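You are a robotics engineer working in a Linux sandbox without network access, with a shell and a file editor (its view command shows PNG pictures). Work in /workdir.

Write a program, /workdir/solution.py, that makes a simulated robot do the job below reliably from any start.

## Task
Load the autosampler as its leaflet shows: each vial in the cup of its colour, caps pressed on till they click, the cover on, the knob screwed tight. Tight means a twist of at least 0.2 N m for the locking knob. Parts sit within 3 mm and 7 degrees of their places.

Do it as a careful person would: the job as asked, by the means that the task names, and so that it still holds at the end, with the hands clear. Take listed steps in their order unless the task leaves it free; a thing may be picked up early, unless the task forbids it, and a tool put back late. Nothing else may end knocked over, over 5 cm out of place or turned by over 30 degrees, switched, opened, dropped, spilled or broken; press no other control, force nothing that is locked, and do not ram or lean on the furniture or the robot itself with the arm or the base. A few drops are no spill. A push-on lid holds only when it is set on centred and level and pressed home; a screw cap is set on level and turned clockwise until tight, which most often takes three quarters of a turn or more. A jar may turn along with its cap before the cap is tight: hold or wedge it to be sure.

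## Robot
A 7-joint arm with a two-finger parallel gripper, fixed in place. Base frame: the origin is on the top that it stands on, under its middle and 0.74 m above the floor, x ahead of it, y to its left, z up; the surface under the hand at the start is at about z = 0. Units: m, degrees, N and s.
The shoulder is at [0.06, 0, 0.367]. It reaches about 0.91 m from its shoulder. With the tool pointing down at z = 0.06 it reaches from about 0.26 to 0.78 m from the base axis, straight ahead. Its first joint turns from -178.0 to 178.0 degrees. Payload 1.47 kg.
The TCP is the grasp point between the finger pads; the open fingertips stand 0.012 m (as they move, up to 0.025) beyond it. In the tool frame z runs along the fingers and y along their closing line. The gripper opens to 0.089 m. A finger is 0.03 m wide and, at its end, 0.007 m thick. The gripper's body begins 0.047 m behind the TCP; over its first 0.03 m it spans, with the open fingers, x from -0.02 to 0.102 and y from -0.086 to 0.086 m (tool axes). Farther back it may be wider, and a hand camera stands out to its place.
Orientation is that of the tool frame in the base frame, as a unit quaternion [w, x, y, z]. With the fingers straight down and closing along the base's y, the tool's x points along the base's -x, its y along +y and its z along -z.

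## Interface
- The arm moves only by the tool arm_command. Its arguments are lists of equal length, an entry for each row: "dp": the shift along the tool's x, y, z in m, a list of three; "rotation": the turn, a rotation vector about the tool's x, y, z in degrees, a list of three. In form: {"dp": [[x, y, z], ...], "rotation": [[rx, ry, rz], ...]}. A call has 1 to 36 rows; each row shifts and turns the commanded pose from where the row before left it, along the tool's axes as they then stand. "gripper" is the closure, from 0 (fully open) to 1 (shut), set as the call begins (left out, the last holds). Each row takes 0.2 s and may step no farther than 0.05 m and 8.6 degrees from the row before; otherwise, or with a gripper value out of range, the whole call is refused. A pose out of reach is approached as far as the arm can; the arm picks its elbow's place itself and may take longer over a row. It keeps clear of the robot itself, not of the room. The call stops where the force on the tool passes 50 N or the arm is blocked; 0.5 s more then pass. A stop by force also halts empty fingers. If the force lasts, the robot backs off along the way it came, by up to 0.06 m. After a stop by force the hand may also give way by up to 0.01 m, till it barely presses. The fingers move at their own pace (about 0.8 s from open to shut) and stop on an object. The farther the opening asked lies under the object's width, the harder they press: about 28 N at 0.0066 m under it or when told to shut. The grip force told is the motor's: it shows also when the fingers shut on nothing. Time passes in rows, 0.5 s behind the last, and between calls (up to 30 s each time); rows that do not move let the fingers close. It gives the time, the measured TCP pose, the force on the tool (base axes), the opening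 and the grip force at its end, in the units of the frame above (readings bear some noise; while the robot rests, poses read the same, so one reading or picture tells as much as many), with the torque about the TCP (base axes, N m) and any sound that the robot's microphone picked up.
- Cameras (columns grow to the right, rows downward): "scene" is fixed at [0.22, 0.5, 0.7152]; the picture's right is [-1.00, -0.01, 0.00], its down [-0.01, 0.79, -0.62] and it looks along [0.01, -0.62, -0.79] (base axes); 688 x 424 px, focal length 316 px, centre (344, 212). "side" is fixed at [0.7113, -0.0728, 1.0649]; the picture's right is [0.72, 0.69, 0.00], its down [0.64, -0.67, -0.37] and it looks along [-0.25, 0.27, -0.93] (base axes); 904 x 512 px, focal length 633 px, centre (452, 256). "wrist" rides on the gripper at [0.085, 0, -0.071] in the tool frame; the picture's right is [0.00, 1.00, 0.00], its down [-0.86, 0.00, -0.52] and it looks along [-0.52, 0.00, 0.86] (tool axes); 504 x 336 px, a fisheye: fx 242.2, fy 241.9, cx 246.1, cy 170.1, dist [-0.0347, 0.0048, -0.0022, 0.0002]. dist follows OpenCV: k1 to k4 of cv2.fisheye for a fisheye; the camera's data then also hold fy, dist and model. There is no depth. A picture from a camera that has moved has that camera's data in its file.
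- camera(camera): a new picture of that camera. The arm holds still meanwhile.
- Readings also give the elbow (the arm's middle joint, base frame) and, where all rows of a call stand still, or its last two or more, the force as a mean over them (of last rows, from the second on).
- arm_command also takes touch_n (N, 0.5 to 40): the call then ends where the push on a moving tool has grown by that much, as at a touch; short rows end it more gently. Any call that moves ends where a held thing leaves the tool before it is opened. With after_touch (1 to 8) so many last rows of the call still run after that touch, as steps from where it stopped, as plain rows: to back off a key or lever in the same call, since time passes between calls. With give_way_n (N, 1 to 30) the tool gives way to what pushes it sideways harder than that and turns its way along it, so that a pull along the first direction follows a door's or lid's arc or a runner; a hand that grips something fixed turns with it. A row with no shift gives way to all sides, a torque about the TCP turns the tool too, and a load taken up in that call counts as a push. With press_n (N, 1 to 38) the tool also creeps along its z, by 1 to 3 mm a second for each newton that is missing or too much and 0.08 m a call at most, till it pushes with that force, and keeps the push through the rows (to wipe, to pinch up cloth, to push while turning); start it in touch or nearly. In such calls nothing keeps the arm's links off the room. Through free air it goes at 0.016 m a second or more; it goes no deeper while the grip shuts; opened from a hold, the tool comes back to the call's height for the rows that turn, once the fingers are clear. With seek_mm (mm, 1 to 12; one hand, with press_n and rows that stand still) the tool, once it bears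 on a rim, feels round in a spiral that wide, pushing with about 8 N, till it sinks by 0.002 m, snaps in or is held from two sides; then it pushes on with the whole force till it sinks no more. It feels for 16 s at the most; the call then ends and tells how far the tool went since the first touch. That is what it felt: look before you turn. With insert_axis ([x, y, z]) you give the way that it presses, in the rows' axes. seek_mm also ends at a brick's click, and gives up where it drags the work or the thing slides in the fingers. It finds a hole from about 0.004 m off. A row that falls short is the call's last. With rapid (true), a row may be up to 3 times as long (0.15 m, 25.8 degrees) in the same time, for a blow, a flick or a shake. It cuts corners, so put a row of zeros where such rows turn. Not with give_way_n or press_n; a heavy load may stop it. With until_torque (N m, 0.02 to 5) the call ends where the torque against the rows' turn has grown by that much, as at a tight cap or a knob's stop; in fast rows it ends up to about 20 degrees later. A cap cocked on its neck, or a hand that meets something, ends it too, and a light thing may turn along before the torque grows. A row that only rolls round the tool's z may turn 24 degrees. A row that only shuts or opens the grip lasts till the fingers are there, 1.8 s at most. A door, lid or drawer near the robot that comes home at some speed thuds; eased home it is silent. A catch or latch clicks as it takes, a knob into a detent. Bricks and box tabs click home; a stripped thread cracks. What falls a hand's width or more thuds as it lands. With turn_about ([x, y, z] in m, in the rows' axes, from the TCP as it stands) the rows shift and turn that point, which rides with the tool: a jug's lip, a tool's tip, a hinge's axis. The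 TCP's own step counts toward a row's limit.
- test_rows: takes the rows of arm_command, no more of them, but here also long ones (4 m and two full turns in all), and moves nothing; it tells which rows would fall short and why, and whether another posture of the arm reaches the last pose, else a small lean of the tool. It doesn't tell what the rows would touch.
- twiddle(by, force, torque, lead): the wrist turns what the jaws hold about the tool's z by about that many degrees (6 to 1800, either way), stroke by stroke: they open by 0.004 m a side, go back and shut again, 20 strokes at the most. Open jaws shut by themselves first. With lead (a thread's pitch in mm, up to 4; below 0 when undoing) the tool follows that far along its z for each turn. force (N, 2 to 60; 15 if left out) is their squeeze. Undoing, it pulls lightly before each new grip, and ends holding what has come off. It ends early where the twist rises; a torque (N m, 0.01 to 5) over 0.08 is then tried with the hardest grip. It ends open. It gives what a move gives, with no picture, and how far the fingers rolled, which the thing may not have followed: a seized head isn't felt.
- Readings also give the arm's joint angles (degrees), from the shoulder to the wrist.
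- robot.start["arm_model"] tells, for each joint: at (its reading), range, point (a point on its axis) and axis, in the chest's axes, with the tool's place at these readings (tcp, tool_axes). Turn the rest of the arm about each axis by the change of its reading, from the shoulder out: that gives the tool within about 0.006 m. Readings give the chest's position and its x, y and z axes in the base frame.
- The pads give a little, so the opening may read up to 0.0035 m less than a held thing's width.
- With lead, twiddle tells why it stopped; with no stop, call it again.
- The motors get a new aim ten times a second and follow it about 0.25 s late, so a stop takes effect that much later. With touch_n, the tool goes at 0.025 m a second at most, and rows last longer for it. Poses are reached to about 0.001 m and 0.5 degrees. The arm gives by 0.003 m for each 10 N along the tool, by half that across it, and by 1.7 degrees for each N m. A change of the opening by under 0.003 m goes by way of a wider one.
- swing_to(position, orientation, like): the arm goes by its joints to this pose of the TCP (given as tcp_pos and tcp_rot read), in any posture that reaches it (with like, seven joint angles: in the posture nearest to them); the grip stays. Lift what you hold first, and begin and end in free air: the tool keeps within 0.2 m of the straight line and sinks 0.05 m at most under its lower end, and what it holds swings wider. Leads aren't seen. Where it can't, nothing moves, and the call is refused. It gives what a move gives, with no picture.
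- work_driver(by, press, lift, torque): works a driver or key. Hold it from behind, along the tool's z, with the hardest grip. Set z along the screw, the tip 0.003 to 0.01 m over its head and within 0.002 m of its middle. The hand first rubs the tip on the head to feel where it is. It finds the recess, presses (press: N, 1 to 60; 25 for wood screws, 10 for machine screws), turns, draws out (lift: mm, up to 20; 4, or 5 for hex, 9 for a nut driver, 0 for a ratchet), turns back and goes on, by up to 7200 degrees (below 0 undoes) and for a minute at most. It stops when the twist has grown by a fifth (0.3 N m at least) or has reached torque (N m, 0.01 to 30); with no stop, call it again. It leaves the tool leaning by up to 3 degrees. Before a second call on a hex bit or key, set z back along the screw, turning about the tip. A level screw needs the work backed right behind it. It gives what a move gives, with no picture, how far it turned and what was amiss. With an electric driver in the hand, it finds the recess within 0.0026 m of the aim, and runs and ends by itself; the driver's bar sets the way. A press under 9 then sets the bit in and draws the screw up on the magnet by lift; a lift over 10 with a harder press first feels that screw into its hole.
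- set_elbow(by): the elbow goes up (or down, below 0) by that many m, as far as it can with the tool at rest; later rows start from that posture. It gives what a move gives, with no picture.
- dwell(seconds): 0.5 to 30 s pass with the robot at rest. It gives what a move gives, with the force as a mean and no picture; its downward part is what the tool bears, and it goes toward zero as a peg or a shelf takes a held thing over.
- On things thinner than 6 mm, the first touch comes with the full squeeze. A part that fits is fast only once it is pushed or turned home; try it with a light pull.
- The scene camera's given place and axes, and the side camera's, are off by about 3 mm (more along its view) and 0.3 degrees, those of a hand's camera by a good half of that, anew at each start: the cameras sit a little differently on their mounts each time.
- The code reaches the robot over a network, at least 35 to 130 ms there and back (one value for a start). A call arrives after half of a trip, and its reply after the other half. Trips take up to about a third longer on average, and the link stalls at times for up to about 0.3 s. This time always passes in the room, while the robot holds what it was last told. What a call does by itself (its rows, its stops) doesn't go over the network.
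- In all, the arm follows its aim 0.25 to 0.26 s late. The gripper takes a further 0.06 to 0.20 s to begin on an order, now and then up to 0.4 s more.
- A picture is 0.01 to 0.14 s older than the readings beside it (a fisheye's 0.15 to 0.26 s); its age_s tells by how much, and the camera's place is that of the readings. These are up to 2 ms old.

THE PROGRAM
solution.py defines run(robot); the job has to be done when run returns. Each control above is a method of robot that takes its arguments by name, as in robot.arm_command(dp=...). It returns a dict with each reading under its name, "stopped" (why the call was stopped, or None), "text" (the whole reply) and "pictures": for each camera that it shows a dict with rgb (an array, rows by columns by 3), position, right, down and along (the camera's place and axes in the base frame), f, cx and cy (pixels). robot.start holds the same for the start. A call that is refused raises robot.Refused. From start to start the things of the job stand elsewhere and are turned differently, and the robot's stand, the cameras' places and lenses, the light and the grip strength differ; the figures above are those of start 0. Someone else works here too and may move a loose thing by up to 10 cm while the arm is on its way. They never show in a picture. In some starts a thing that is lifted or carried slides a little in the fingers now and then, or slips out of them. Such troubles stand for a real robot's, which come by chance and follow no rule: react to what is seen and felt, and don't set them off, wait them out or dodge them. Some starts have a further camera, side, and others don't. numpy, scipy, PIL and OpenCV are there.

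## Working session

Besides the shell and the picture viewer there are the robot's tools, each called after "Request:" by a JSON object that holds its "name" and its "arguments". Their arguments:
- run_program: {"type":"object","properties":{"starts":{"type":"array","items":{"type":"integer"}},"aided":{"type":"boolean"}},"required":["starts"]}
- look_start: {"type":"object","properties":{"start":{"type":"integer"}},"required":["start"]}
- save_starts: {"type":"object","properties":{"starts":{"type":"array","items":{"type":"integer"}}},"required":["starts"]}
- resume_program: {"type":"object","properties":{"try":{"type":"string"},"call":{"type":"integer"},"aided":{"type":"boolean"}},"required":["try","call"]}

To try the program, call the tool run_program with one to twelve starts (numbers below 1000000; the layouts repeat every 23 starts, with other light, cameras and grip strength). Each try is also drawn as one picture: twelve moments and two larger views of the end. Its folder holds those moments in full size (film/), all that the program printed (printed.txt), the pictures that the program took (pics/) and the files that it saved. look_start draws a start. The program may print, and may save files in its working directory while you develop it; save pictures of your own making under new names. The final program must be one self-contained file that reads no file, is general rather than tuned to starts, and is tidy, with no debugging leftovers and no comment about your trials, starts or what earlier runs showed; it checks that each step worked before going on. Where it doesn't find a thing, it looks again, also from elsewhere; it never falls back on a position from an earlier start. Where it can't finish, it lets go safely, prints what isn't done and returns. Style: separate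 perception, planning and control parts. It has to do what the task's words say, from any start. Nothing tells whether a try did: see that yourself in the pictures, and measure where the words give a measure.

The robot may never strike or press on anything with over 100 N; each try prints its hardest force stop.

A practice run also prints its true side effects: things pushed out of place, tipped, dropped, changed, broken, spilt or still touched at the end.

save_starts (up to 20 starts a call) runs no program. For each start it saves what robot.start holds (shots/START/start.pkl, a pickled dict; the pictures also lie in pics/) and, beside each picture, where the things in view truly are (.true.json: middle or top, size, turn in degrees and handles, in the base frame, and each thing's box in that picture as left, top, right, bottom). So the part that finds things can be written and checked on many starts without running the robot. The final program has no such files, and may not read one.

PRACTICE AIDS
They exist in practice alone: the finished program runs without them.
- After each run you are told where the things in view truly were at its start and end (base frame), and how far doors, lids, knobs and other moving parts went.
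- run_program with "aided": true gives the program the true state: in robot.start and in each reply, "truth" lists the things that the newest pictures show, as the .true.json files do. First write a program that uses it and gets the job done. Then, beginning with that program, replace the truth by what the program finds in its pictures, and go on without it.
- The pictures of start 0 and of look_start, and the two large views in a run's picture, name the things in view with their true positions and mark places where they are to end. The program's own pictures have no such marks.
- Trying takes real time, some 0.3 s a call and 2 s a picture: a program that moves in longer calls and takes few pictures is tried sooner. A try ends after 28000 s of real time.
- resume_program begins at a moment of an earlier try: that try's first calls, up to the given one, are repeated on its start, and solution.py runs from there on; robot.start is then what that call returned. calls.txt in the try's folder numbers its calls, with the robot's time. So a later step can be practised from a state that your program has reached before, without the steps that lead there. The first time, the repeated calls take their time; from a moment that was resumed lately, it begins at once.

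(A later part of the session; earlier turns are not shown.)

```bash
cd /workdir; cat dev/p4*.py
```

```text
# =============================================================================
# Planning
# =============================================================================

SHOULDER = np.array([0.06, 0.0, 0.0])
ROLL_LIMIT = 150.0
NIMBLE_RADIUS = 0.42
HOVER = 0.07
EVERY_YAW = np.arange(0.0, 360.0, 7.5)
RIGHTING_TILT = 52.0  # from here the hand can pitch a part by a right angle before its camera meets the floor


def tool_pose(position, yaw, tilt=0.0):
    """Fingers down, the camera's side toward yaw, the tips tilted toward that side."""
    return frame(position, turn(z=yaw) @ np.diag([1.0, -1.0, -1.0]) @ turn(y=tilt))


def yaw_of(tool):
    return wrap(bearing(tool[:2, 1]) + 90.0)


def tilt_of(tool):
    return float(np.degrees(np.arctan2(tool[2, 0], -tool[2, 2])))


def azimuth(position):
    return bearing(position[:3] - SHOULDER)


def roll_of(tool):
    """The tool's yaw from the arm's own direction, which the last joint has to give."""
    return wrap(yaw_of(tool) - azimuth(tool[:3, 3]))


def raised(tool, rise):
    return shifted(tool, rise * UP)


def backed_off(tool, distance):
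    return tool @ frame([0.0, 0.0, -distance])


def at_height(tool, height):
    return raised(tool, height - tool[2, 3])


def paced(poses, first=0.004, last=0.004, longest=0.035):
    """Rows along a line of poses: short near its ends, where the arm has to be exact, and long between."""
    lengths = [max(np.linalg.norm((b - a)[:3, 3]), 0.005 * np.linalg.norm(rotation_between(a, b)), 1e-9)
               for a, b in zip(poses, poses[1:])]
    marks, stops = np.r_[0.0, np.cumsum(lengths)], [0.0]
    while stops[-1] < marks[-1]:
        stops.append(stops[-1] + min(first + 0.3 * stops[-1], last + 0.25 * (marks[-1] - stops[-1]), longest))
    path = []
    for stop in np.array(stops[1:]) * marks[-1] / stops[-1]:
        k = min(np.searchsorted(marks, stop) - 1, len(lengths) - 1)
        path.append(between(poses[k], poses[k + 1], (stop - marks[k]) / lengths[k]))
    return path


def sweep(start, goal, height, slope, pull):
    """Poses round the arm's first axis, rolling the way that its last joint allows.

    They climb to a height at a slope, and are pulled toward the radius at which the arm is most nimble.
    """
    ends = np.array([(level_distance(tool[:3, 3], SHOULDER), azimuth(tool[:3, 3]), tool[2, 3],
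                      roll_of(tool), tilt_of(tool)) for tool in (start, goal)])
    change = ends[1] - ends[0]
    length = np.hypot(change[0], np.radians(change[1]) * ends[:, 0].mean())
    count = int(np.ceil(max(length / 0.025, np.hypot(change[1] + change[3], change[4]) / 15.0, 2 + 24 * pull)))
    shares = np.arange(1, count) / count
    stops = ends[0] + shares[:, None] * change
    ramps = np.minimum(ends[0, 2] + slope * length * shares, ends[1, 2] + slope * length * (1 - shares))
    stops[:, 2] = np.maximum(stops[:, 2], np.minimum(ramps, height))
    stops[:, 0] += pull * np.minimum(1.0, 2.0 * np.sin(np.pi * shares)) * (NIMBLE_RADIUS - stops[:, 0])
    return [start] + [tool_pose(SHOULDER + radius * heading(way) + z * UP, way + roll, tilt)
                      for radius, way, z, roll, tilt in stops] + [goal]


class Kinematics:
    """The arm's joints, solved for many poses at once in the posture with the elbow up."""

    def __init__(self, start):
        model = start["arm_model"]
        chest = frame(start["chest position"], np.array(start["chest axes"]).T)
        self.zero, self.limits = np.radians(model["at"]), np.radians(model["range"])
        self.points = apply(chest, model["point"])
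        self.axes = unit(np.array(model["axis"]) @ chest[:3, :3].T)
        self.tool = chest @ frame(model["tcp"], np.array(model["tool_axes"]).T)

    def forward(self, angles):
        pose = np.tile(np.eye(4), (len(angles), 1, 1))
        points, axes = [], []
        for point, axis, change in zip(self.points, self.axes, (angles - self.zero).T):
            points.append(pose[:, :3, :3] @ point + pose[:, :3, 3])
            axes.append(pose[:, :3, :3] @ axis)
            joint = np.tile(np.eye(4), (len(angles), 1, 1))
            joint[:, :3, :3] = Rotation.from_rotvec(np.outer(change, axis)).as_matrix()
            joint[:, :3, 3] = point - joint[:, :3, :3] @ point
            pose = pose @ joint
        return pose @ self.tool, np.stack(points, 1), np.stack(axes, 1)

    def solve(self, tools):
        """Joint angles for each pose, and how far they keep from their limits (below 0: out of reach)."""
        angles = np.radians([(azimuth(t[:3, 3]), 25, 0, 110, 0, 45, -roll_of(t)) for t in tools])
        tools = np.array(tools)
        calm = np.tile(0.02 * np.eye(1, 7, 2), (len(tools), 1, 1))
        for _ in range(25):
            reached, points, axes = self.forward(angles)
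            spin = Rotation.from_matrix(tools[:, :3, :3] @ reached[:, :3, :3].transpose(0, 2, 1)).as_rotvec()
            error = np.hstack([tools[:, :3, 3] - reached[:, :3, 3], 0.3 * spin, -0.02 * angles[:, 2:3]])
            motion = np.concatenate([np.cross(axes, reached[:, None, :3, 3] - points), 0.3 * axes], 2)
            slopes = np.concatenate([motion.transpose(0, 2, 1), calm], 1)
            back = slopes.transpose(0, 2, 1)
            step = np.linalg.solve(back @ slopes + 2e-5 * np.eye(7), back @ error[..., None])[..., 0]
            angles = np.clip(angles + np.clip(step, -0.3, 0.3), *self.limits.T)
        angles, limits = np.degrees(angles), np.degrees(self.limits)
        margin = np.minimum(angles - limits[:, 0], limits[:, 1] - angles)
        margin[:, 3] = np.minimum(margin[:, 3], angles[:, 3] - 35.0)
        margin[:, [4, 6]] -= 15.0
        return angles, np.where(np.linalg.norm(error[:, :6], axis=1) < 0.002, margin.min(1), -1.0)


def box_distance(points, low, high):
    beyond = np.maximum(np.array(low) - points, points - np.array(high))
    return np.linalg.norm(np.maximum(beyond, 0.0), axis=-1) + np.minimum(beyond.max(-1), 0.0)


def solid_distance(points, solid):
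    x, y, radius, bottom, top = solid
    outward = np.hypot(points[..., 0] - x, points[..., 1] - y) - radius
    beyond = np.maximum(bottom - points[..., 2], points[..., 2] - top)
    return np.hypot(np.maximum(outward, 0), np.maximum(beyond, 0)) + np.minimum(np.maximum(outward, beyond), 0)


@functools.lru_cache
def hand_points(gap):
    """Points over the surface of the hand and the wrist."""
    clouds = []
    wrist = np.array([[(-0.05, -0.05, -0.30), (0.05, 0.05, -0.17)]])
    for low, high in np.concatenate([hand_boxes(gap), wrist]):
        step = 0.006 if high[2] > -0.03 else 0.011 if high[2] > -0.07 else 0.025
        points = grid(*(np.linspace(a, b, int(np.ceil((b - a) / step)) + 1) for a, b in zip(low, high)))
        clouds.append(points[box_distance(points, low, high) > -1e-6])
    return np.concatenate(clouds)


def shape_points(shape):
    """Points over the side of each of a shape's cylinders."""
    return np.array([(x, y, z) + radius * heading(angle) for x, y, radius, bottom, top in shape.solids
                     for z in np.linspace(bottom, top, 4) for angle in np.arange(0, 360, 0.4 / radius)])


class Surroundings:
    """What the hand has to keep clear of: the fixtures and the given (shape, pose) pairs."""

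    def __init__(self, station, things):
        self.station, self.to_station = station, inverse(station)
        self.things = [(shape, pose[:3, 3], inverse(pose)) for shape, pose in things]
        self.to_leaflet = inverse(station @ frame([0.0, LEAFLET_FOOT, 0.0], turn(x=-LEAFLET_LEAN)))

    def over_floor(self, points):
        """Height of the lowest point over the bench, the tray or its lip."""
        x, y, z = apply(self.to_station, points).T
        beyond = np.maximum.reduce([TRAY[0] - x, x - TRAY[1], TRAY[2] - y, y - TRAY[3]])
        floor = np.select([beyond > 0.002, beyond > -TRAY_LIP_WIDTH - 0.002], [0.0, TRAY_LIP], TRAY_FLOOR)
        return float((z - floor).min())

    def clearance(self, points):
        """Distance from the points to the nearest fixture or thing."""
        local = apply(self.to_station, points)
        half = HOUSING_HALF
        gaps = [box_distance(local, (-half, -half, -1.0), (half, half, HOUSING_TOP)),
                solid_distance(local, (0, 0, 0.050, 0.0, PLATTER_TOP)),
                solid_distance(local, (0, 0, 0.006, 0.0, SPINDLE_TOP)),
                WALL_Y - local[:, 1] - 0.01,
                box_distance(apply(self.to_leaflet, points), (LEAFLET_X[0], 0.0, -0.1),
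                             (LEAFLET_X[1], 0.2, LEAFLET_LENGTH)) - 0.006,
                box_distance(points, *STAND.boxes[0]) - 0.003,
                solid_distance(points, STAND.solids[0])]
        gaps += [solid_distance(points, column) - 0.015 for column in STAND.solids[1:]]
        low, high = points.min(0), points.max(0)
        for shape, position, to_shape in self.things:
            if box_distance(position, low, high) < shape.radius + shape.height + 0.02:
                near = apply(to_shape, points[np.linalg.norm(points - position, axis=1) < shape.radius + 0.09])
                gaps += [solid_distance(near, solid) for solid in shape.solids if len(near)]
        return float(min(gap.min() for gap in gaps))

    def hand_clearance(self, tools, gap):
        """The least clearance of the hand over these poses; below 0 if it would touch the floor."""
        points = np.concatenate([apply(tool, hand_points(round(gap, 3))) for tool in tools])
        height = self.over_floor(points)
        return self.clearance(points) if height > 0.0008 else height - 0.001


def best_pose(kinematics, options, judge):
    """The best of some (cost, tool poses) options that the arm reaches, or None. The judge adds a cost."""
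    options = [(cost + sum(0.04 * abs(roll_of(tool)) for tool in tools), tools) for cost, tools in options
               if all(abs(roll_of(tool)) <= ROLL_LIMIT for tool in tools)]
    options.sort(key=lambda option: option[0])
    best = (np.inf, None)
    for first in range(0, len(options), 50):
        batch = [option for option in options[first:first + 50] if option[0] < best[0]]
        if not batch:
            break
        margins = kinematics.solve([tool for _, tools in batch for tool in tools])[1]
        for (cost, tools), margin in zip(batch, margins.reshape(len(batch), -1).min(1)):
            cost += 2.0 * max(0.0, 12.0 - margin)
            if margin > 2.0 and cost < best[0]:
                best = min(best, (cost + judge(tools), tools), key=lambda option: option[0])
    return best[1]


def crowding(clearance, least=0.002, ample=0.007):
    """The cost of a narrow clearance."""
    return np.inf if clearance < least else 60.0 * max(0.0, ample - clearance) / (ample - least)


def plan_look(kinematics, surroundings, target, distance, roll=0.0, tilt=0.0):
    """A pose, near this roll and tilt, whose picture has the target in its free upper part."""
    options = []
    for own_roll, own_tilt, stretch in grid(spread(ROLL_LIMIT, 15.0), np.arange(-30, 51, 10), [1.0, 1.25, 1.5]):
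        tool = tool_pose((0, 0, 0), azimuth(target) + own_roll, own_tilt)
        in_tool = CAMERA_MOUNT[:3, 3] + distance * stretch * (turn(y=-19.0) @ UP)
        tool = shifted(tool, target - tool[:3, :3] @ in_tool)
        options.append((0.3 * abs(own_roll - roll) + abs(own_tilt - tilt) + 80 * (stretch - 1), [tool]))
    found = best_pose(kinematics, options, lambda tools: crowding(
        surroundings.hand_clearance([tools[0], raised(tools[0], 0.06)], FULL_GAP), 0.015, 0.022))
    return found and found[0]


def plan_travel(kinematics, surroundings, start, goal, body):
    """Rows up, across and down that keep the body's points clear, as low as may be; None if there are none."""
    def cloud(tools):
        return np.concatenate([apply(tool, body) for tool in tools])

    def slack(tools):
        points = cloud(tools)
        return min(surroundings.over_floor(points) - 0.06, surroundings.clearance(points), 0.022)

    def way_out(tool):
        """The nearest free pose straight above, or else back along the fingers."""
        lines = [[leave(tool, distance) for distance in np.arange(0.0, 0.2, 0.015)] for leave in (raised, backed_off)]
        lines = [line[:1 + np.argmax([round(slack([pose]), 3) for pose in line])] for line in lines]
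        return max(lines, key=lambda line: min(round(surroundings.clearance(cloud(line[1:] or line)), 3), 0.004))[-1]

    ends = [way_out(start), way_out(goal)]
    for pull, height, slope in itertools.product((0.0, 1.0), (0.0, 0.18, 0.23, 0.29, 0.36), (1.0, 5.0)):
        across = sweep(*ends, height, slope, pull)
        if slack(across) > slack(ends) - 0.004 and kinematics.solve(across[2:-1] + across[-1:])[1].min() > -0.5:
            return (paced([start, ends[0]], last=0.012) + paced(across, 0.012, 0.008)
                    + paced([ends[1], goal], first=0.008))
    return None


def waiting_pose(toward, height):
    """A pose in free air, toward a point, that the arm reaches with ease."""
    return tool_pose(SHOULDER + NIMBLE_RADIUS * heading(azimuth(toward)) + height * UP, azimuth(toward))


def plan_route(kinematics, surroundings, start, goal, body):
    """Rows to a goal: straight there, or else by way of a pose in front of the station."""
    path = plan_travel(kinematics, surroundings, start, goal, body)
    for height in (0.24, 0.33):
        if path is None:
            stop = waiting_pose(surroundings.station[:3, 3], height)
            legs = [plan_travel(kinematics, surroundings, *ends, body) for ends in ((start, stop), (stop, goal))]
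            path = legs[0] + legs[1] if all(legs) else None
    return path


def grasp_pose(part, yaw, tilt):
    """The tool pose that closes on a part, with the fingertips' lowest corner at the grip's height."""
    side, width = np.sign(tilt), GRIP_WIDTH[part.kind]
    insets = (0.016, 0.008, 0.0035, 0.002) if part.colour else (0.016, 0.013, 0.006, 0.004)
    inset = np.interp(abs(tilt), (0.0, 7.5, 27.0, RIGHTING_TILT), insets)
    rise = part.shape.radius if part.lean == 90.0 else part.shape.height / 2
    height = GRIP_HEIGHT[part.kind] if part.lean == 0.0 else GRIP_HEIGHT["cap"]
    low = part.middle + (height - rise) * UP - side * inset * heading(yaw)
    return tool_pose(low, yaw, tilt) @ frame([side * PAD_HALF_WIDTH, 0.0, -fingertip(width)])


def widest_gap(surroundings, tool, part):
    """The widest opening with which the fingers come down and close about as freely as with any, and its clearance."""
    line = [backed_off(tool, distance) for distance in (0.0, 0.015, 0.035, HOVER)]
    gaps = GRIP_WIDTH[part.kind] + np.array([0.0, 0.007, 0.011, 0.017])
    clearances = np.minimum.accumulate([min(surroundings.hand_clearance(line, gap), 0.007) for gap in gaps])
    widest = np.flatnonzero(clearances > clearances[1] - 0.0005)[-1]
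    return gaps[widest], clearances[widest]


def plan_grasp(kinematics, surroundings, part, ways, seat=None):
    """The best grasp of some (yaw, tilt) ways. With a seat, the same grasp has to reach that as well."""
    options = []
    for yaw, tilt in ways:
        tool = grasp_pose(part, yaw, tilt)
        tools = [tool, backed_off(tool, HOVER)]
        if seat is not None:
            tools.append(seat @ inverse(part.pose) @ tool)
            tools.append(raised(tools[-1], ENTRY[part.kind] - HOME[part.kind] + 0.03))
        options.append((1.5 * abs(tilt) + 70.0 * (tilt != 0.0), tools))

    def judge(tools):
        cost = crowding(widest_gap(surroundings, tools[0], part)[1])
        return cost + (crowding(surroundings.hand_clearance(tools[2:], 0.05), 0.003) if tools[2:] else 0.0)

    found = best_pose(kinematics, options, judge)
    return found and found[0]


def plan_release(kinematics, surroundings, part, options):
    """The best of some (cost, tool poses) options to let go of a part, which is done in the first pose."""
    found = best_pose(kinematics, options, lambda tools: crowding(
        surroundings.hand_clearance(tools, GRIP_WIDTH[part.kind] + 0.010)))
    return found and found[0]


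def free_spots(station, parts, part, reach, count=8):
    """Level spots, about so far from the shoulder, where there is room to set a part down; the handiest first."""
    local = grid(np.arange(-0.42, 0.43, 0.02), np.arange(-0.34, 0.11, 0.02), [0.0])
    x, y, _ = local.T
    from_lip = abs(np.maximum.reduce([TRAY[0] - x, x - TRAY[1], TRAY[2] - y, y - TRAY[3]]))
    spots = apply(station, local)
    spots[:, 2] = floor_under(station, spots)
    room = np.min([np.maximum(abs(x), abs(y)) - HOUSING_HALF - 0.02, LEAFLET_FOOT - 0.03 - y]
                  + [np.linalg.norm((spots - other.middle)[:, :2], axis=1) - other.shape.radius for other in parts], 0)
    room, radius = room - part.shape.radius, np.linalg.norm((spots - SHOULDER)[:, :2], axis=1)
    cost = (np.linalg.norm(spots - part.middle, axis=1) + 4.0 * np.maximum(0.06 - room, 0.0)
            + 4.0 * np.maximum(abs(radius - reach) - 0.11, 0.0))
    cost[(from_lip < part.shape.radius + 0.025) | (room < 0.015)] = np.inf
    chosen = []
    while len(chosen) < count and np.isfinite(cost.min()):
        chosen.append(spots[cost.argmin()])
        cost[np.linalg.norm(spots - chosen[-1], axis=1) < 0.06] = np.inf
    return chosen


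def plan_set_down(kinematics, surroundings, part, held, spot, lean):
    """The tool pose that leaves a held part on a spot, such that the next grasp can right it or take it level."""
    body, options = hand_points(round(GRIP_WIDTH[part.kind], 3)), []
    for yaw, spin in grid(EVERY_YAW[::2], [0.0, 180.0] if lean == 90.0 else [0.0]):
        placed = replace(part, pose=resting(part.shape, spot, lean, yaw) @ frame(rotation=turn(z=spin)))
        tool = placed.pose @ inverse(held)
        drop = max(0.0, spot[2] + 0.0015 - apply(tool, body)[:, 2].min())
        if drop < 0.016:
            again = grasp_pose(placed, yaw + 180.0 if lean == 90.0 else yaw_of(tool), RIGHTING_TILT if lean else 0.0)
            options.append((0.0, [raised(tool, drop), raised(tool, HOVER), again, backed_off(again, HOVER)]))
    return plan_release(kinematics, surroundings, part, options)
```

```bash
cd /workdir; cat dev/p5*.py dev/p6*.py
```

```text
# =============================================================================
# Control
# =============================================================================

class Trouble(Exception):
    """A step did not go as planned; the job looks again and decides what to do."""


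class Hopeless(Exception):
    """Trying again will not help."""


class Arm:
    """Moves the tool to poses in the base frame and takes pictures.

    Rows count from the commanded pose. The measured one scatters round a point
    near it, the aim, which is tracked with a small Kalman filter.
    """

    def __init__(self, robot):
        self.robot = robot
        self.kinematics = Kinematics(robot.start)
        self.mount_error = np.eye(4)
        self.reading_error = np.zeros(3)
        self.reading = robot.start
        self.aim, self.doubt = self.pose, 1.0
        self.sounds = []

    @property
    def pose(self):
        w, x, y, z = self.reading["tcp_rot"]
        return frame(np.array(self.reading["tcp_pos"]) + self.reading_error,
                     Rotation.from_quat([x, y, z, w]).as_matrix())

    @property
    def gap(self):
        return self.reading["finger_gap"]

    def call(self, name, **arguments):
        try:
            reply = getattr(self.robot, name)(**arguments)
        except self.robot.Refused as refusal:
            raise Trouble(f"the robot refused: {refusal}") from None
        if reply.get("heard"):
            self.sounds.append(str(reply["heard"]))
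        if "finger_gap" in reply:
            self.reading = reply
        return reply

    def heard(self, sound):
        return any(sound in heard for heard in self.sounds)

    def look(self):
        view = View(self.call("camera", camera="wrist")["pictures"]["wrist"], self.gap, self.mount_error)
        self.reading_error = view.tool[:3, 3] - self.reading["tcp_pos"]
        return view

    def follow(self, path, rest=2, **options):
        """Run rows through the poses of a path, then rest. Tells why it was stopped, if it was."""
        poses = [self.aim] + path
        rows = [np.r_[(inverse(a) @ b)[:3, 3], rotation_between(a, b)] for a, b in zip(poses, path)]
        rows = np.array(rows + [np.zeros(6)] * rest)
        for first in range(0, len(rows), 36):
            part = rows[first:first + 36]
            self.call("arm_command", dp=part[:, :3].tolist(), rotation=part[:, 3:].tolist(), **options)
            if self.reading["stopped"]:
                break
        stopped, self.aim = self.reading["stopped"], poses[-1]
        if stopped and "row's line" in self.reading["text"]:
            way = unit(poses[-1][:3, 3] - poses[len(path) // 2][:3, 3])
            self.aim = shifted(self.aim, way * (way @ (self.pose - self.aim)[:3, 3]))
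            self.correct_aim(0.03)
        elif stopped or "press_n" in options or not self.is_at(self.aim, 0.005):
            self.aim, self.doubt = self.pose, 2.0
        elif path:
            self.correct_aim(np.abs(rows[:, :3]).sum())
        return stopped

    def correct_aim(self, travel):
        """Draw the aim toward the measured pose: the farther the tool has come, the more."""
        doubt = min(self.doubt + travel / 0.03, 4.0)
        self.doubt = doubt / (1.0 + doubt)
        self.aim = between(self.aim, self.pose, self.doubt)

    def is_at(self, goal, tolerance):
        return (np.linalg.norm(self.pose[:3, 3] - goal[:3, 3]) < tolerance
                and np.linalg.norm(rotation_between(self.pose, goal)) < 500 * tolerance)

    def move(self, goal):
        return self.follow(paced([self.aim, goal]))

    def lower(self, goal, force, row=0.005):
        """Move gently to a goal, or until a touch. Short rows keep the force from overshooting."""
        self.follow(paced([self.aim, goal], 0.003, 0.002, row), touch_n=force)

    def press(self, force, rows=4, **options):
        return self.follow([], rest=rows, press_n=force, **options)

    def set_gap(self, gap):
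        self.follow([], rest=1, gripper=float(np.clip(1.0 - gap / FULL_GAP, 0.0, 1.0)))

    def swing(self, goal):
        """Go up, and by the joints to a high goal in the posture with the elbow up."""
        self.move(at_height(self.aim, max(self.aim[2, 3], 0.3)))
        x, y, z, w = Rotation.from_matrix(goal[:3, :3]).as_quat().tolist()
        self.call("swing_to", position=(goal[:3, 3] - self.reading_error).tolist(), orientation=[w, x, y, z],
                  like=self.kinematics.solve([goal])[0][0].tolist())
        self.aim = goal if self.is_at(goal, 0.003) else self.pose

    def raise_elbow(self):
        """Rolling the tool draws the elbow sideways; bring it back up where the plans expect it."""
        if 40.0 < abs(self.reading["joint angles"][2]) < 140.0:
            self.call("set_elbow", by=0.2)

    def twiddle(self, **options):
        self.call("twiddle", **options)
        self.aim = self.pose
        return self.reading["stopped"]


# =============================================================================
# The job
# =============================================================================

# Looks at the spindle as (distance, roll, tilt), and spots to look at in the station's frame.
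SPINDLE_LOOKS = ((0.30, 0, 0), (0.21, -130, 10), (0.21, -45, -15), (0.21, 45, 15), (0.21, 130, -10))
BENCH_SPOTS = ((-0.3, 0.0), (-0.27, -0.25), (0.0, -0.25), (0.27, -0.25), (0.36, 0.02))
OUTER_SPOTS = ((-0.45, 0.15), (-0.45, -0.2), (-0.25, -0.4), (0.0, 0.08), (0.25, -0.4), (0.45, -0.2), (0.45, 0.15))
ATTEMPTS = 10
# How far above home a part may stop and still count as entered.
SLACK = {"carousel": 0.0025, "vial": 0.0025, "cap": 0.0028, "cover": 0.0025, "knob": 0.009}


@dataclass(frozen=True)
class Slot:
    """A place in the finished autosampler."""
    kind: str
    colour: str = ""
    cup: int = -1

    def __str__(self):
        return f"{self.colour} {self.kind}".strip() + (f" at cup {self.cup + 1}" if self.cup >= 0 else "")

    @property
    def label(self):
        return self.kind, self.colour


CAROUSEL_SLOT = Slot("carousel")
SLOTS = ([CAROUSEL_SLOT] + [Slot("vial", colour, k) for k, colour in enumerate(CUP_COLOURS)]
         + [Slot("cap", colour, k) for k, colour in enumerate(CAP_COLOURS)] + [Slot("cover"), Slot("knob", "orange")])


class Job:
    """Knows where things are, and takes the steps of the leaflet one by one."""

    def __init__(self, robot):
        self.arm = Arm(robot)
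        self.first_views = [View(picture, self.arm.gap if name == "wrist" else None)
                            for name, picture in robot.start["pictures"].items()]
        self.station = None
        self.loose, self.fitted = [], {}
        self.carried, self.held = None, None
        self.lost_near = None

    # ---- What is where

    def parts(self, without=None):
        return [part for part in self.loose + list(self.fitted.values()) if part is not without]

    def missing(self, known):
        return list((Counter(KIT) - Counter(part.label for part in known)).elements())

    def surroundings(self):
        return Surroundings(self.station, solids_of(self.parts()))

    def occluders(self, part):
        return fixtures(self.station) + solids_of(self.parts(part), part.middle)

    def seat(self, slot):
        if slot.cup < 0:
            return raised(self.station, HOME[slot.kind])
        return self.fitted[CAROUSEL_SLOT].pose @ frame(CUP_PLACES[slot.cup] + (HOME[slot.kind] - PLATTER_TOP) * UP)

    def lose(self, near, why):
        self.lost_near = on_floor(self.station, near)
        raise Trouble(why)

    # ---- Getting about and looking

    def route(self, goal):
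        body = hand_points(round(self.arm.gap, 3))[::3]
        if self.carried:
            body = np.concatenate([body, apply(self.held, shape_points(self.carried.shape))])
        return plan_route(self.arm.kinematics, self.surroundings(), self.arm.aim, goal, body)

    def go(self, goal):
        arm = self.arm
        for fresh_start in (False, True):
            if fresh_start:
                arm.swing(waiting_pose(self.station[:3, 3], 0.33))
            arm.raise_elbow()
            arm.follow(self.route(goal) or [])
            self.check_grip()
            if arm.is_at(goal, 0.008):
                return
        raise Trouble("the arm does not get there")

    def look_at(self, looks):
        """Wrist pictures for some (target, distance, roll, tilt), as far as the arm gets there."""
        views = []
        for look in looks:
            pose = plan_look(self.arm.kinematics, self.surroundings(), *look)
            if pose is not None:
                with contextlib.suppress(Trouble):
                    self.go(pose)
                    views.append(self.arm.look())
        return views

    def bench_looks(self, spots, roll):
        return [(apply(self.station, (x, y, 0.01)), 0.32, (-1) ** (k + turned) * roll)
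                for k, (x, y) in enumerate(spots) for turned in (0, 1)]

    def find_station(self):
        """Find the station, and with it how the camera sits on its mount. Gives the views taken."""
        arm, earlier = self.arm, self.first_views
        for _ in range(3):
            self.station = rough_station(earlier)
            spindle = apply(self.station, 0.06 * UP)
            arm.swing(waiting_pose(spindle, 0.33))
            earlier = earlier + [arm.look()]
            views = self.look_at((spindle, *look) for look in SPINDLE_LOOKS)
            station, score = locate_station(self.station, views) if views else (None, 0.0)
            note("station", round(score, 2))
            if score > CLOSE_MATCH:
                self.station, arm.mount_error = station, inverse(views[0].given) @ views[0].pose
                return views
            earlier += views
        raise Trouble("the drive is nowhere to be seen")

    def survey(self):
        views = self.find_station() + self.look_at(self.bench_looks(BENCH_SPOTS, 60.0))
        self.loose = Search(views, self.station, [], self.station[:3, 3], 0.8).find(KIT)
        self.station = calibrate(self.station, self.loose, views)
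        self.arm.mount_error = inverse(views[0].given) @ views[0].pose
        note("survey", [(str(p), round(p.score, 2)) for p in self.loose if p.score < 0.6 or p.lean], self.missing(self.loose))

    def search(self, label):
        """Look for a part: where it was lost, then over the whole bench, then from other sides."""
        near, views = self.lost_near, []
        if near is not None:
            views = self.look_at((near, 0.26, roll, -10.0) for roll in (-50.0, 50.0))
            found = Search(views, self.station, self.parts(), near, 0.2).find(self.missing(self.parts()))
            self.loose += found
            note("near", [(str(p), round(p.score, 2), p.lean, p.middle) for p in found])
        for spots, roll in ((BENCH_SPOTS, 30.0), (OUTER_SPOTS, 70.0), (BENCH_SPOTS, 110.0)):
            if any(part.label == label for part in self.loose):
                return
            views += self.look_at(self.bench_looks(spots, roll))
            fitted = list(self.fitted.values())
            found = Search(views, self.station, fitted, self.station[:3, 3], 0.8).find(self.missing(fitted))
            unseen = self.missing(fitted + found)
            self.loose = found + [part for part in self.loose if part.label in unseen and part.apart_from(found)]
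            note("all over", [(str(p), round(p.score, 2), p.lean) for p in found if p.label == label], unseen)
        if not any(part.label == label for part in self.loose):
            raise Hopeless("it is nowhere to be seen")

    # ---- Picking up and setting down

    def check_grip(self):
        if self.carried and self.arm.gap < GRIP_WIDTH[self.carried.kind] - 0.012:
            self.carried = None
            self.lose(self.arm.pose[:3, 3], "it slipped out of the fingers")

    def choose_grasp(self, part, seat):
        """A grasp, and the lean to set the part down in first (None if it can go straight to its seat)."""
        def plan(yaws, tilts, goal=None):
            return plan_grasp(self.arm.kinematics, self.surroundings(), part, grid(yaws, tilts), goal)

        if part.lean == 90.0:
            toward_foot = bearing(-part.pose[:3, 2])
            tool = plan([toward_foot], [RIGHTING_TILT])
            if tool is not None:
                return tool, 0.0
            return plan([toward_foot, toward_foot + 180.0], spread(30.0, 10.0)), 90.0
        if part.lean == 180.0:
            tool = plan(EVERY_YAW, [RIGHTING_TILT])
            return (plan(EVERY_YAW, spread(45.0, 7.5)), 180.0) if tool is None else (tool, 90.0)
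        if part.colour:
            direct = plan(EVERY_YAW, [0.0])
        else:
            direct = plan(bearing(part.pose[:3, 0]) + HUB_FLATS, spread(30.0, 7.5), seat)
        if direct is not None:
            return direct, None
        tool = plan(EVERY_YAW, spread(45.0, 7.5))
        return (plan(spread(180.0, 2.5), spread(45.0, 3.75)) if tool is None else tool), 0.0

    def hover_over(self, part, seat):
        """Stand open over a part that is seen from there. Gives what choose_grasp tells."""
        for _ in range(4):
            tool, lean = self.choose_grasp(part, seat)
            if tool is None:
                self.loose.remove(part)
                self.lose(part.middle, "the fingers cannot get at it")
            self.arm.set_gap(widest_gap(self.surroundings(), tool, part)[0])
            self.go(backed_off(tool, HOVER))
            before, seen = part.pose, confirm(part, self.arm.look(), self.occluders(part))
            if seen is None:
                self.loose.remove(part)
                self.lose(part.middle, "it is no longer there")
            note("hover", part, before, seen.pose, seen.score)
            part.pose = seen.pose
            if np.linalg.norm(part.pose[:3, 3] - before[:3, 3]) < 0.003:
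                axis = 2 if part.lean == 90.0 else 0
                turned = wrap(bearing(part.pose[:3, axis]) - bearing(before[:3, axis]))
                return grasp_pose(part, yaw_of(tool) + turned, round(tilt_of(tool), 3)), lean
        raise Trouble("it does not stay in one place")

    def pick(self, part, tool):
        """Close on a part, and see that it lies squarely between the pads."""
        arm, opening = self.arm, self.arm.gap
        arm.move(backed_off(tool, HOVER - 0.025))
        arm.lower(tool, 4.0)
        if arm.is_at(tool, 0.004):
            if not arm.is_at(tool, 0.001):
                arm.lower(tool, 4.0)
            arm.set_gap(0.0)
        if -0.003 < arm.gap - GRIP_WIDTH[part.kind] < 0.0009:
            view = arm.look()
            held, score = check_held(part, view, self.occluders(part))
            note("picked", part, part.pose, view.tool @ held, score)
            if score > CLOSE_MATCH:
                self.loose.remove(part)
                self.carried, self.held = part, held
                return
        arm.set_gap(opening)
        arm.move(backed_off(tool, HOVER))
        raise Trouble("the fingers did not close squarely on it")

    def let_go(self):
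        """Open, and rise clear of the part. Gives the part, with the pose it was left in."""
        arm, part = self.arm, self.carried
        part.pose, self.carried = arm.pose @ self.held, None
        arm.set_gap(GRIP_WIDTH[part.kind] + 0.010)
        arm.move(raised(arm.aim, 0.045))
        return part

    def set_down(self, lean):
        """Put the carried part on a free spot: standing, on its side or upside down."""
        arm, part = self.arm, self.carried
        for spot in free_spots(self.station, self.parts(), part, 0.65 if lean else 0.47):
            tool = plan_set_down(arm.kinematics, self.surroundings(), part, self.held, spot, lean)
            if tool is not None and self.route(raised(tool, 0.025)):
                break
        else:
            raise Hopeless("there is no room to set it down")
        self.go(raised(tool, 0.025))
        arm.lower(raised(tool, -0.003), 2.0, 0.002)
        self.check_grip()
        self.loose.append(self.let_go())
        yaw = bearing(part.pose[:3, 2 if lean == 90.0 else 0])
        part.pose = resting(part.shape, on_floor(self.station, part.middle), lean, yaw)

    def fetch(self, slot):
        """Get a part for a slot into the hand, first standing it up or moving it where that is needed."""
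        for _ in range(ATTEMPTS):
            if not any(part.label == slot.label for part in self.loose):
                self.search(slot.label)
            part = min((part for part in self.loose if part.label == slot.label),
                       key=lambda part: part.lean + level_distance(part.middle, self.station[:3, 3]))
            tool, lean = self.hover_over(part, self.seat(slot))
            self.pick(part, tool)
            if lean is None:
                return
            self.set_down(lean)
        raise Trouble("it cannot be brought into a good grip")

    # ---- Fitting

    def follow_carousel(self, view, part):
        """The carousel has a little play on its pin; see how it is turned by now."""
        carousel = self.fitted[CAROUSEL_SLOT]
        others = solids_of(self.parts(carousel) + [part]) + fixtures(self.station)
        carousel.pose = refine(CAROUSEL, carousel.pose, [view], play(0.0002, 0.0002, yaw=0.7), others)

    def follow_slide(self, view):
        """See whether the carried part has slid in the fingers. A small or slanted one needs a new grip then."""
        part, before = self.carried, self.held
        part.pose = view.tool @ before
        as_before = match(part.shape, part.pose, [view], others=self.occluders(part), held=True)[0]
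        held, score = measure_held(part, before, view, self.occluders(part))
        note("held", part, before, held, score)
        note("  before", round(as_before, 2))
        if score > as_before + 0.15:
            self.held = held
            far = np.linalg.norm((held - before)[:3, 3]) > 0.002 and part.kind in ("cap", "knob")
            if far or angle_between(held[:3, 2], before[:3, 2]) > 5.0:
                raise Trouble("it has slid in the fingers")

    def line_up(self, slot):
        """Bring the carried part just over its seat. Gives the tool's pose for when the part is home."""
        arm, part = self.arm, self.carried
        rise = ENTRY[slot.kind] - HOME[slot.kind] + 0.008
        tools = [self.seat(slot) @ frame(rotation=turn(z=yaw)) @ inverse(self.held)
                 for yaw in (EVERY_YAW if part.colour else [0.0])]
        tool = plan_release(arm.kinematics, self.surroundings(), part, [(0.0, [t, raised(t, rise)]) for t in tools])
        if tool is None:
            raise Trouble("the arm cannot bring it to its seat")
        spin = inverse(self.seat(slot)) @ tool @ self.held
        self.go(raised(tool, rise))
        view = arm.look()
        self.check_grip()
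        self.follow_slide(view)
        if slot.cup >= 0:
            self.follow_carousel(view, part)
        tool = self.seat(slot) @ spin @ inverse(self.held)
        arm.move(raised(tool, rise - 0.004))
        return tool

    def slide_home(self, slot, tool):
        """Lower the carried part, feeling for the hole if it lands on the rim. Tells whether it got in."""
        def entered():
            return arm.heard("snap") or arm.pose[2, 3] < tool[2, 3] + SLACK[slot.kind]

        arm, row = self.arm, 0.001 if slot.kind == "cap" else 0.0025
        arm.lower(raised(tool, -0.003), 3.0, row)
        if not entered():
            arm.lower(at_height(between(arm.aim, tool, 0.5), tool[2, 3] - 0.003), 6.0, row)
        if not entered():
            arm.press(8.0, rows=3, seek_mm=4.0, insert_axis=(arm.aim[:3, :3].T @ -UP).tolist())
        self.check_grip()
        return entered()

    def click_on(self, tool):
        """Press an entered cap straight down. Tells whether it was heard to snap on."""
        arm = self.arm
        for force in (8.0, 16.0):
            if not arm.heard("snap"):
                arm.lower(at_height(arm.aim, tool[2, 3] - 0.007), force, 0.001)
        self.check_grip()
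        return arm.heard("snap")

    def insert(self, slot):
        arm = self.arm
        for _ in range(3):
            arm.sounds.clear()
            tool = self.line_up(slot)
            if self.slide_home(slot, tool) and (slot.kind != "cap" or self.click_on(tool)):
                return
            note("RETRY", arm.sounds)
            arm.move(raised(tool, ENTRY[slot.kind] - HOME[slot.kind] + 0.008))
        raise Trouble("it does not go on")

    def tighten(self):
        """Run the knob down its thread until the twist holds, and leave it."""
        arm, knob, self.carried = self.arm, self.carried, None
        lowest = HOME["knob"] + GRIP_HEIGHT["knob"] + fingertip(GRIP_WIDTH["knob"]) + 0.003
        for torque in (0.3, 0.3, 0.3, 0.3, 0.24, 0.24):
            arm.move(at_height(arm.aim, max(arm.aim[2, 3], lowest)))
            tight = "torque asked for" in (arm.twiddle(by=1800, torque=torque, lead=1000 * KNOB_PITCH) or "")
            if tight:
                break
        arm.move(raised(arm.aim, 0.05))
        if not tight:
            self.lose(arm.pose[:3, 3], "it does not get tight")
        return knob

    def sits_in(self, slot, part):
        """Whether the part shows in its seat: from where the hand is, or else from two other sides."""
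        part.pose = self.seat(slot)
        for looks in (None, [(part.middle, *look) for look in SPINDLE_LOOKS[2:4]]):
            views = self.look_at(looks) if looks else [self.arm.look()]
            if slot.cup >= 0 and views:
                self.follow_carousel(views[0], part)
                part.pose = self.seat(slot)
            seen = refit(part, part.pose, views, self.occluders(part), 0.002) if views else part
            note("seated", part, part.pose, seen.pose, seen.score)
            if views and seen.score > FAIR_MATCH and level_distance(seen.middle, part.middle) < 0.004:
                return True
        return False

    def fill(self, slot):
        """Fetch a part for a slot, fit it, and see that it is there."""
        if self.carried:
            self.set_down(0.0)
        self.fetch(slot)
        self.insert(slot)
        part = self.tighten() if slot.kind == "knob" else self.let_go()
        if not self.sits_in(slot, part):
            self.lose(part.middle, "it did not stay in its place")
        self.fitted[slot] = part
        if slot == CAROUSEL_SLOT:
            views = self.look_at((part.middle, *look) for look in SPINDLE_LOOKS[2:4])
            part.pose = refine(CAROUSEL, part.pose, views, play(0.0005, 0.0005, yaw=2.0))
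            note("carousel", part, self.seat(slot), part.pose, match(CAROUSEL, part.pose, views)[0])

    # ---- The whole

    def work(self):
        self.survey()
        for slot in SLOTS:
            for _ in range(ATTEMPTS):
                try:
                    note("SLOT", str(slot))
                    self.fill(slot)
                    break
                except Trouble as trouble:
                    print(f"{slot}: {trouble}")
                    note("TROUBLE", trouble)
            else:
                raise Hopeless("it keeps going wrong")

    def withdraw(self):
        """End with an empty hand, well clear of everything."""
        with contextlib.suppress(Trouble, Hopeless):
            if self.carried:
                self.set_down(self.carried.lean)
        with contextlib.suppress(Trouble):
            self.arm.move(raised(self.arm.aim, 0.04))


def run(robot):
    job = Job(robot)
    try:
        job.work()
        print("The autosampler is loaded.")
    except (Trouble, Hopeless) as reason:
        print(f"Stopped, as {reason}. Not done:", ", ".join(str(slot) for slot in SLOTS if slot not in job.fitted))
    job.withdraw()
```

```bash
cd /workdir; cat dev/p0*.py dev/p1*.py; cat dev/hook.py dev/e11.py
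```

```text
"""Load the autosampler as its leaflet shows.

Order of work: carousel onto the drive, each vial into the cup of its colour,
caps pressed on, cover on, knob screwed tight.

Sections: geometry, dimensions, perception, planning, control, the job.
Lengths are in metres, angles in degrees and poses are 4x4 matrices.
"""
import colorsys
import contextlib
import functools
import itertools
from collections import Counter
from dataclasses import dataclass, replace

import cv2
import numpy as np
from scipy.spatial.transform import Rotation

# =============================================================================
# Geometry
# =============================================================================

UP = np.array([0.0, 0.0, 1.0])


def frame(position=(0, 0, 0), rotation=None):
    pose = np.eye(4)
    pose[:3, 3] = position
    if rotation is not None:
        pose[:3, :3] = rotation
    return pose


def turn(x=0.0, y=0.0, z=0.0):
    """Rotation matrix of a rotation vector in degrees."""
    return Rotation.from_rotvec([x, y, z], degrees=True).as_matrix()


def twist(vector):
    """Pose from a shift and a rotation vector."""
    return frame(vector[:3], turn(*vector[3:]))


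def inverse(pose):
    return frame(-pose[:3, :3].T @ pose[:3, 3], pose[:3, :3].T)


def apply(pose, points):
    return np.asarray(points, float) @ pose[:3, :3].T + pose[:3, 3]


def shifted(pose, shift):
    return frame(pose[:3, 3] + shift, pose[:3, :3])


def unit(vectors):
    vectors = np.asarray(vectors, float)
    return vectors / (np.linalg.norm(vectors, axis=-1, keepdims=True) + 1e-12)


def wrap(angle):
    return (angle + 180.0) % 360.0 - 180.0


def bearing(vector):
    return float(np.degrees(np.arctan2(vector[1], vector[0])))


def heading(angle):
    return np.array([np.cos(np.radians(angle)), np.sin(np.radians(angle)), 0.0])


def angle_between(a, b):
    return float(np.degrees(np.arccos(np.clip(unit(a) @ unit(b), -1.0, 1.0))))


def rotation_between(a, b):
    """Rotation vector, in the axes of pose a, that turns a into b."""
    return Rotation.from_matrix(a[:3, :3].T @ b[:3, :3]).as_rotvec(degrees=True)


def between(a, b, share):
    """The pose that lies this share of the way from a to b."""
    return frame(a[:3, 3] + share * (b - a)[:3, 3], a[:3, :3] @ turn(*share * rotation_between(a, b)))


def level_distance(a, b):
    return float(np.hypot(a[0] - b[0], a[1] - b[1]))


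def grid(*axes):
    """All combinations of the given coordinates, one point to a row."""
    return np.stack(np.meshgrid(*axes, indexing="ij"), -1).reshape(-1, len(axes))


def spread(reach, step):
    count = int(np.ceil(reach / step))
    return np.arange(-count, count + 1) * step


# =============================================================================
# Dimensions
# =============================================================================

@dataclass(frozen=True, eq=False)
class Shape:
    """A part built of upright cylinders, in a frame at the middle of its foot.

    solids: (x, y, radius, bottom, top)
    rings: (x, y, radius, height) of the circles that show as edges
    lines: straight edges, each a pair of points
    skin: (radius, height, facing up) of the circles on which its colour is read
    boxes: pairs of opposite corners, for a fixture that is not round
    """
    solids: tuple
    rings: tuple
    lines: tuple = ()
    skin: tuple = ()
    boxes: tuple = ()

    @property
    def radius(self):
        return max(solid[2] for solid in self.solids)

    @property
    def height(self):
        return max((solid[4] for solid in self.solids), default=0.0)


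def rectangle(x0, x1, y0, y1, z):
    corners = [(x0, y0, z), (x1, y0, z), (x1, y1, z), (x0, y1, z)]
    return tuple(zip(corners, corners[1:] + corners[:1]))


# The station's frame lies on the bench under the spindle: x runs along the
# tray, y toward the leaflet, and the index pin stands on the -y side.
TRAY = (-0.350, 0.350, -0.200, 0.120)
TRAY_FLOOR, TRAY_LIP, TRAY_LIP_WIDTH = 0.006, 0.010, 0.004
BENCH = (-0.62, 0.62, -0.47, 0.30)
HOUSING_HALF, HOUSING_TOP = 0.085, 0.042
PLATTER_TOP, SPINDLE_TOP = 0.048, 0.144
PIN_Y, PIN_TOP = -0.032, 0.060
LEAFLET_X, LEAFLET_FOOT, LEAFLET_LEAN, LEAFLET_LENGTH = (-0.25, 0.18), 0.15, 28.0, 0.32
WALL_Y = 0.34

CUP_PLACES = [0.060 * heading(45.0 * k - 90.0) for k in range(8)]
CUP_COLOURS = ("white", "brown", "yellow", "green", "purple", "orange", "teal", "brown")
CAP_COLOURS = ("white", "red", "blue", "blue", "blue", "blue", "blue", "red")
HUES = {"red": 1, "brown": 19, "orange": 20, "yellow": 43, "green": 126, "teal": 181, "blue": 222, "purple": 264}
CUP_FLOOR, CUP_TOP = 0.008, 0.028
HUB_TOP = 0.066
CENTRE_MARK = 0.0042  # radius of the septum in a cap's top and of the hole in the knob's foot

DRIVE = Shape(
    solids=((0, 0, 0.006, PLATTER_TOP, 0.094), (0, 0, 0.004, 0.094, SPINDLE_TOP - 0.001),
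            (0, PIN_Y, 0.0027, PLATTER_TOP, PIN_TOP)),
    rings=((0, 0, 0.0491, PLATTER_TOP), (0, PIN_Y, 0.0028, PIN_TOP), (0, -0.079, 0.0036, 0.0436)))
STATION = Shape(
    solids=(), rings=((0, 0, 0.0495, PLATTER_TOP),),
    lines=rectangle(*TRAY, TRAY_FLOOR) + rectangle(-0.083, 0.083, -0.083, 0.083, HOUSING_TOP))
CAROUSEL = Shape(
    solids=((0, 0, 0.0167, CUP_FLOOR, HUB_TOP), (0, 0, 0.078, 0.0, CUP_FLOOR))
    + tuple((x, y, 0.0152, CUP_FLOOR, CUP_TOP) for x, y, _ in CUP_PLACES),
    rings=((0, 0, 0.0167, 0.0656), (0, 0, 0.004, 0.0662), (0, 0, 0.0781, 0.0078))
    + tuple((x, y, r, z) for x, y, _ in CUP_PLACES for r, z in ((0.0152, 0.0279), (0.0111, 0.0275))))
COVER = Shape(
    solids=((0, 0, 0.0208, 0.004, 0.018), (0, 0, 0.078, 0.0, 0.003)),
    rings=((0, 0, 0.0208, 0.0173), (0, 0, 0.0209, 0.0043), (0, 0, 0.0039, 0.0183), (0, 0, 0.0784, 0.0028)))
VIAL = Shape(
    solids=((0, 0, 0.0111, 0.0, 0.0405), (0, 0, 0.0088, 0.0405, 0.052)),
    rings=((0, 0, 0.0111, 0.0078), (0, 0, 0.0112, 0.040), (0, 0, 0.0089, 0.0513), (0, 0, 0.0112, 0.001)),
    skin=tuple((0.0111, z, False) for z in (0.012, 0.020, 0.028, 0.036)))
VIAL_NECK = ((0.0085, 0.047, False), (0.007, 0.052, True))
CUP_SKIN = ((0.0152, 0.019, False), (0.0132, CUP_TOP, True))
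CAP = Shape(
    solids=((0, 0, 0.0118, 0.0, 0.012),),
    rings=((0, 0, 0.0117, 0.00065), (0, 0, 0.0117, 0.01135), (0, 0, CENTRE_MARK, 0.012)),
    skin=((0.0118, 0.006, False), (0.008, 0.012, True)))
KNOB = Shape(
    solids=((0, 0, 0.0147, 0.0, 0.020),),
    rings=((0, 0, 0.0146, 0.00055), (0, 0, 0.0146, 0.01945)),
    skin=((0.0147, 0.010, False), (0.008, 0.020, True)))
HOUSING = Shape(solids=((0, 0, 0.050, HOUSING_TOP, PLATTER_TOP),), rings=(),
                boxes=(((-HOUSING_HALF, -HOUSING_HALF, 0.0), (HOUSING_HALF, HOUSING_HALF, HOUSING_TOP)),))
STAND = Shape(solids=((0, 0, 0.115, 0.0, 0.065), (0.06, 0, 0.06, 0.1, 0.5), (-0.11, 0.17, 0.03, 0.1, 1.0)),
              rings=(), boxes=(((-0.14, -0.13, 0.065), (0.14, 0.21, 0.10)),))

SHAPES = {"carousel": CAROUSEL, "cover": COVER, "vial": VIAL, "cap": CAP, "knob": KNOB}
KIT = ([("carousel", ""), ("cover", ""), ("knob", "orange")]
       + [("vial", colour) for colour in CUP_COLOURS] + [("cap", colour) for colour in CAP_COLOURS])

# Heights over the bench of each part's foot: where it meets its counterpart, and when it is home.
ENTRY = {"carousel": SPINDLE_TOP, "vial": 0.076, "cap": 0.108, "cover": SPINDLE_TOP, "knob": SPINDLE_TOP}
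HOME = {"carousel": PLATTER_TOP, "vial": 0.056, "cap": 0.100, "cover": 0.114, "knob": 0.132}
KNOB_PITCH = 0.00125

# Where each part is gripped: its width there, and the fingertips' height over its foot.
GRIP_WIDTH = {"carousel": 0.0323, "vial": 0.0223, "cap": 0.0235, "cover": 0.0405, "knob": 0.0294}
GRIP_HEIGHT = {"carousel": 0.0335, "vial": 0.025, "cap": 0.002, "cover": 0.007, "knob": 0.004}
# The hubs of the carousel and the cover are held steadily only across these directions.
HUB_FLATS = np.arange(22.5, 360.0, 45.0)

# The hand, in the tool frame.
CAMERA_MOUNT = frame([0.085, 0.0, -0.071],
                     np.array([[0.0, 1.0, 0.0], [-0.8554, 0.0, -0.518], [-0.518, 0.0, 0.8554]]).T)
FULL_GAP = 0.089
PAD_HALF_WIDTH = 0.016


def fingertip(gap):
    """How far the fingertips stand beyond the TCP at this opening."""
    return float(np.sqrt(0.055 ** 2 - (gap / 2 - 0.009) ** 2)) - 0.0299


def hand_boxes(gap):
    """The hand as boxes, each a pair of opposite corners."""
    tip, half = fingertip(gap), gap / 2
    finger = [(PAD_HALF_WIDTH, 0.007, tip - 0.022, tip), (PAD_HALF_WIDTH, 0.013, tip - 0.042, tip - 0.021),
              (0.019, 0.020, tip - 0.053, tip - 0.039), (0.019, 0.040, -0.095, tip - 0.053)]
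    boxes = []
    for width, thickness, back, front in finger:
        boxes.append([(-width, half, back), (width, half + thickness, front)])
        boxes.append([(-width, -half - thickness, back), (width, -half, front)])
    boxes += [[(-0.021, -0.052, -0.080), (0.032, 0.052, -0.047)],
              [(-0.039, -0.052, -0.170), (0.039, 0.052, -0.080)],
              [(-0.061, -0.030, -0.125), (-0.030, 0.030, -0.075)],
              [(0.035, -0.008, -0.130), (0.085, 0.008, -0.085)],
              [(0.070, -0.018, -0.105), (0.113, 0.018, -0.060)]]
    return np.array(boxes)




# ---- development log
import json as _json, time as _time, pickle as _pickle
np.set_printoptions(precision=4, suppress=True, linewidth=170)
_call, _look = Arm.call, Arm.look
_log = open("log.txt", "a")
_n = [0]
def log(*a):
    print(*a, file=_log, flush=True)
def note(tag, *a):
    if len(a) == 4 and isinstance(a[1], np.ndarray) and a[1].shape == (4, 4):
        log(tag, str(a[0]), 'was', np.round(a[1][:3, 3] * 1e3, 1), 'd', np.round((a[2] - a[1])[:3, 3] * 1e3, 1), 'rot', np.round(a[1][:3, :3] @ rotation_between(a[1], a[2]), 1), 'score %.2f' % a[3])
    else: log(tag, *a)
def _logged_call(self, name, **k):
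    r = _call(self, name, **k); _n[0] += 1
    if name == 'camera':
        self.truth = r.get('truth'); return r
    skip = ('text', 'pictures', 'truth', 'tcp_pos', 'tcp_rot', 'ft_force', 'wrist_torque', 'finger_gap', 'grip_force', 'joint angles', 'elbow', 'chest position', 'chest axes', 'clock', 'stopped', 'mean force', "joints allow a turn about the tool's z of")
    extra = {a: (b[:260] if isinstance(b, str) else b) for a, b in r.items() if a not in skip}
    if r['stopped'] and not any(a.startswith('stopped') for a in extra): extra['stopped'] = r['stopped']
    opts = {a: (np.round(b, 3).tolist() if not isinstance(b, bool) else b) for a, b in k.items() if a not in ('dp', 'rotation', 'position', 'orientation', 'like', 'insert_axis')}
    log('  #%d %.1f %s n%d %s ->' % (_n[0], r['clock'], name[:5], len(k.get('dp', [])), opts or ''), np.round(self.pose[:3, 3] * 1e3, 1), 'r%.0f t%.1f' % (roll_of(self.pose), tilt_of(self.pose)),
        'F', np.round(r.get('mean force', r['ft_force']), 1), 'g%.1f/%.0f' % (r['finger_gap'] * 1e3, r['grip_force']), 'q3=%d' % r['joint angles'][2], extra or '')
    return r
_pics = [0]
def _logged_look(self):
    v = _look(self); _pics[0] += 1; v.number = _pics[0]
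    log('  #%d picture %d' % (_n[0], _pics[0]), 'rerr', np.round(self.reading_error * 1e3, 1), 'pose-aim', np.round((self.pose - self.aim)[:3, 3] * 1e3, 1))
    with open('views.jsonl', 'a') as f:
        f.write(_json.dumps(dict(gap=self.gap, mount=self.mount_error.tolist(), clock=self.reading['clock'], call=_n[0], truth=self.truth)) + '\n')
    return v
Arm.call, Arm.look = _logged_call, _logged_look

# ---- stress test: my own drops and aiming errors
_rng = np.random.default_rng()
P_DROP = {"cap": 0.2, "knob": 0.6, "vial": 0.06, "cover": 0.15, "carousel": 0.0}
OFFSETS = (0.0, 0.0015, 0.0025, 0.0035)
_go, _line_up = Job.go, Job.line_up
_dropped = Counter()
def _go_dropping(self, goal):
    part = self.carried
    if part and not _dropped[id(part)] and _dropped[part.kind] < {"cap": 2}.get(part.kind, 1) and goal[2, 3] > 0.12 and level_distance(goal[:3, 3], self.station[:3, 3]) < 0.1:
        _dropped[id(part)] = 1
        if _rng.random() < P_DROP[part.kind]:
            path = self.route(goal) or []
            ks = [k for k, t in enumerate(path) if k > 4 and level_distance(t[:3, 3], self.station[:3, 3]) > 0.15 + part.shape.radius]
            if ks:
                k = _rng.choice(ks); _dropped[part.kind] += 1
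                self.arm.follow(path[:k])
                if part.colour:
                    tilted = raised(self.arm.aim, 0.02) @ frame(rotation=turn(y=_rng.uniform(10, 45) * (-1 if level_distance(self.arm.aim[:3, 3], SHOULDER) < 0.42 else 1)))
                    if self.surroundings().hand_clearance([tilted], 0.03) > 0.02: self.arm.move(tilted)
                log("INJECT DROP", part, np.round(self.arm.pose[:3, 3] * 1e3))
                self.arm.set_gap(GRIP_WIDTH[part.kind] + 0.02); self.arm.move(raised(self.arm.aim, 0.03)); self.arm.set_gap(0.0)
                self.check_grip()
    _go(self, goal)
_off = set()
def _line_up_off(self, slot):
    tool = _line_up(self, slot)
    if slot.kind == "cap" and slot not in _off:
        _off.add(slot)
        shift = _rng.choice(OFFSETS) * heading(_rng.uniform(0, 360))
        log("INJECT OFFSET", np.round(tool[:3, :3].T @ shift * 1e3, 1))
        tool = shifted(tool, shift)
        self.arm.move(raised(tool, 0.012))
    return tool
Job.go, Job.line_up = _go_dropping, _line_up_off
```

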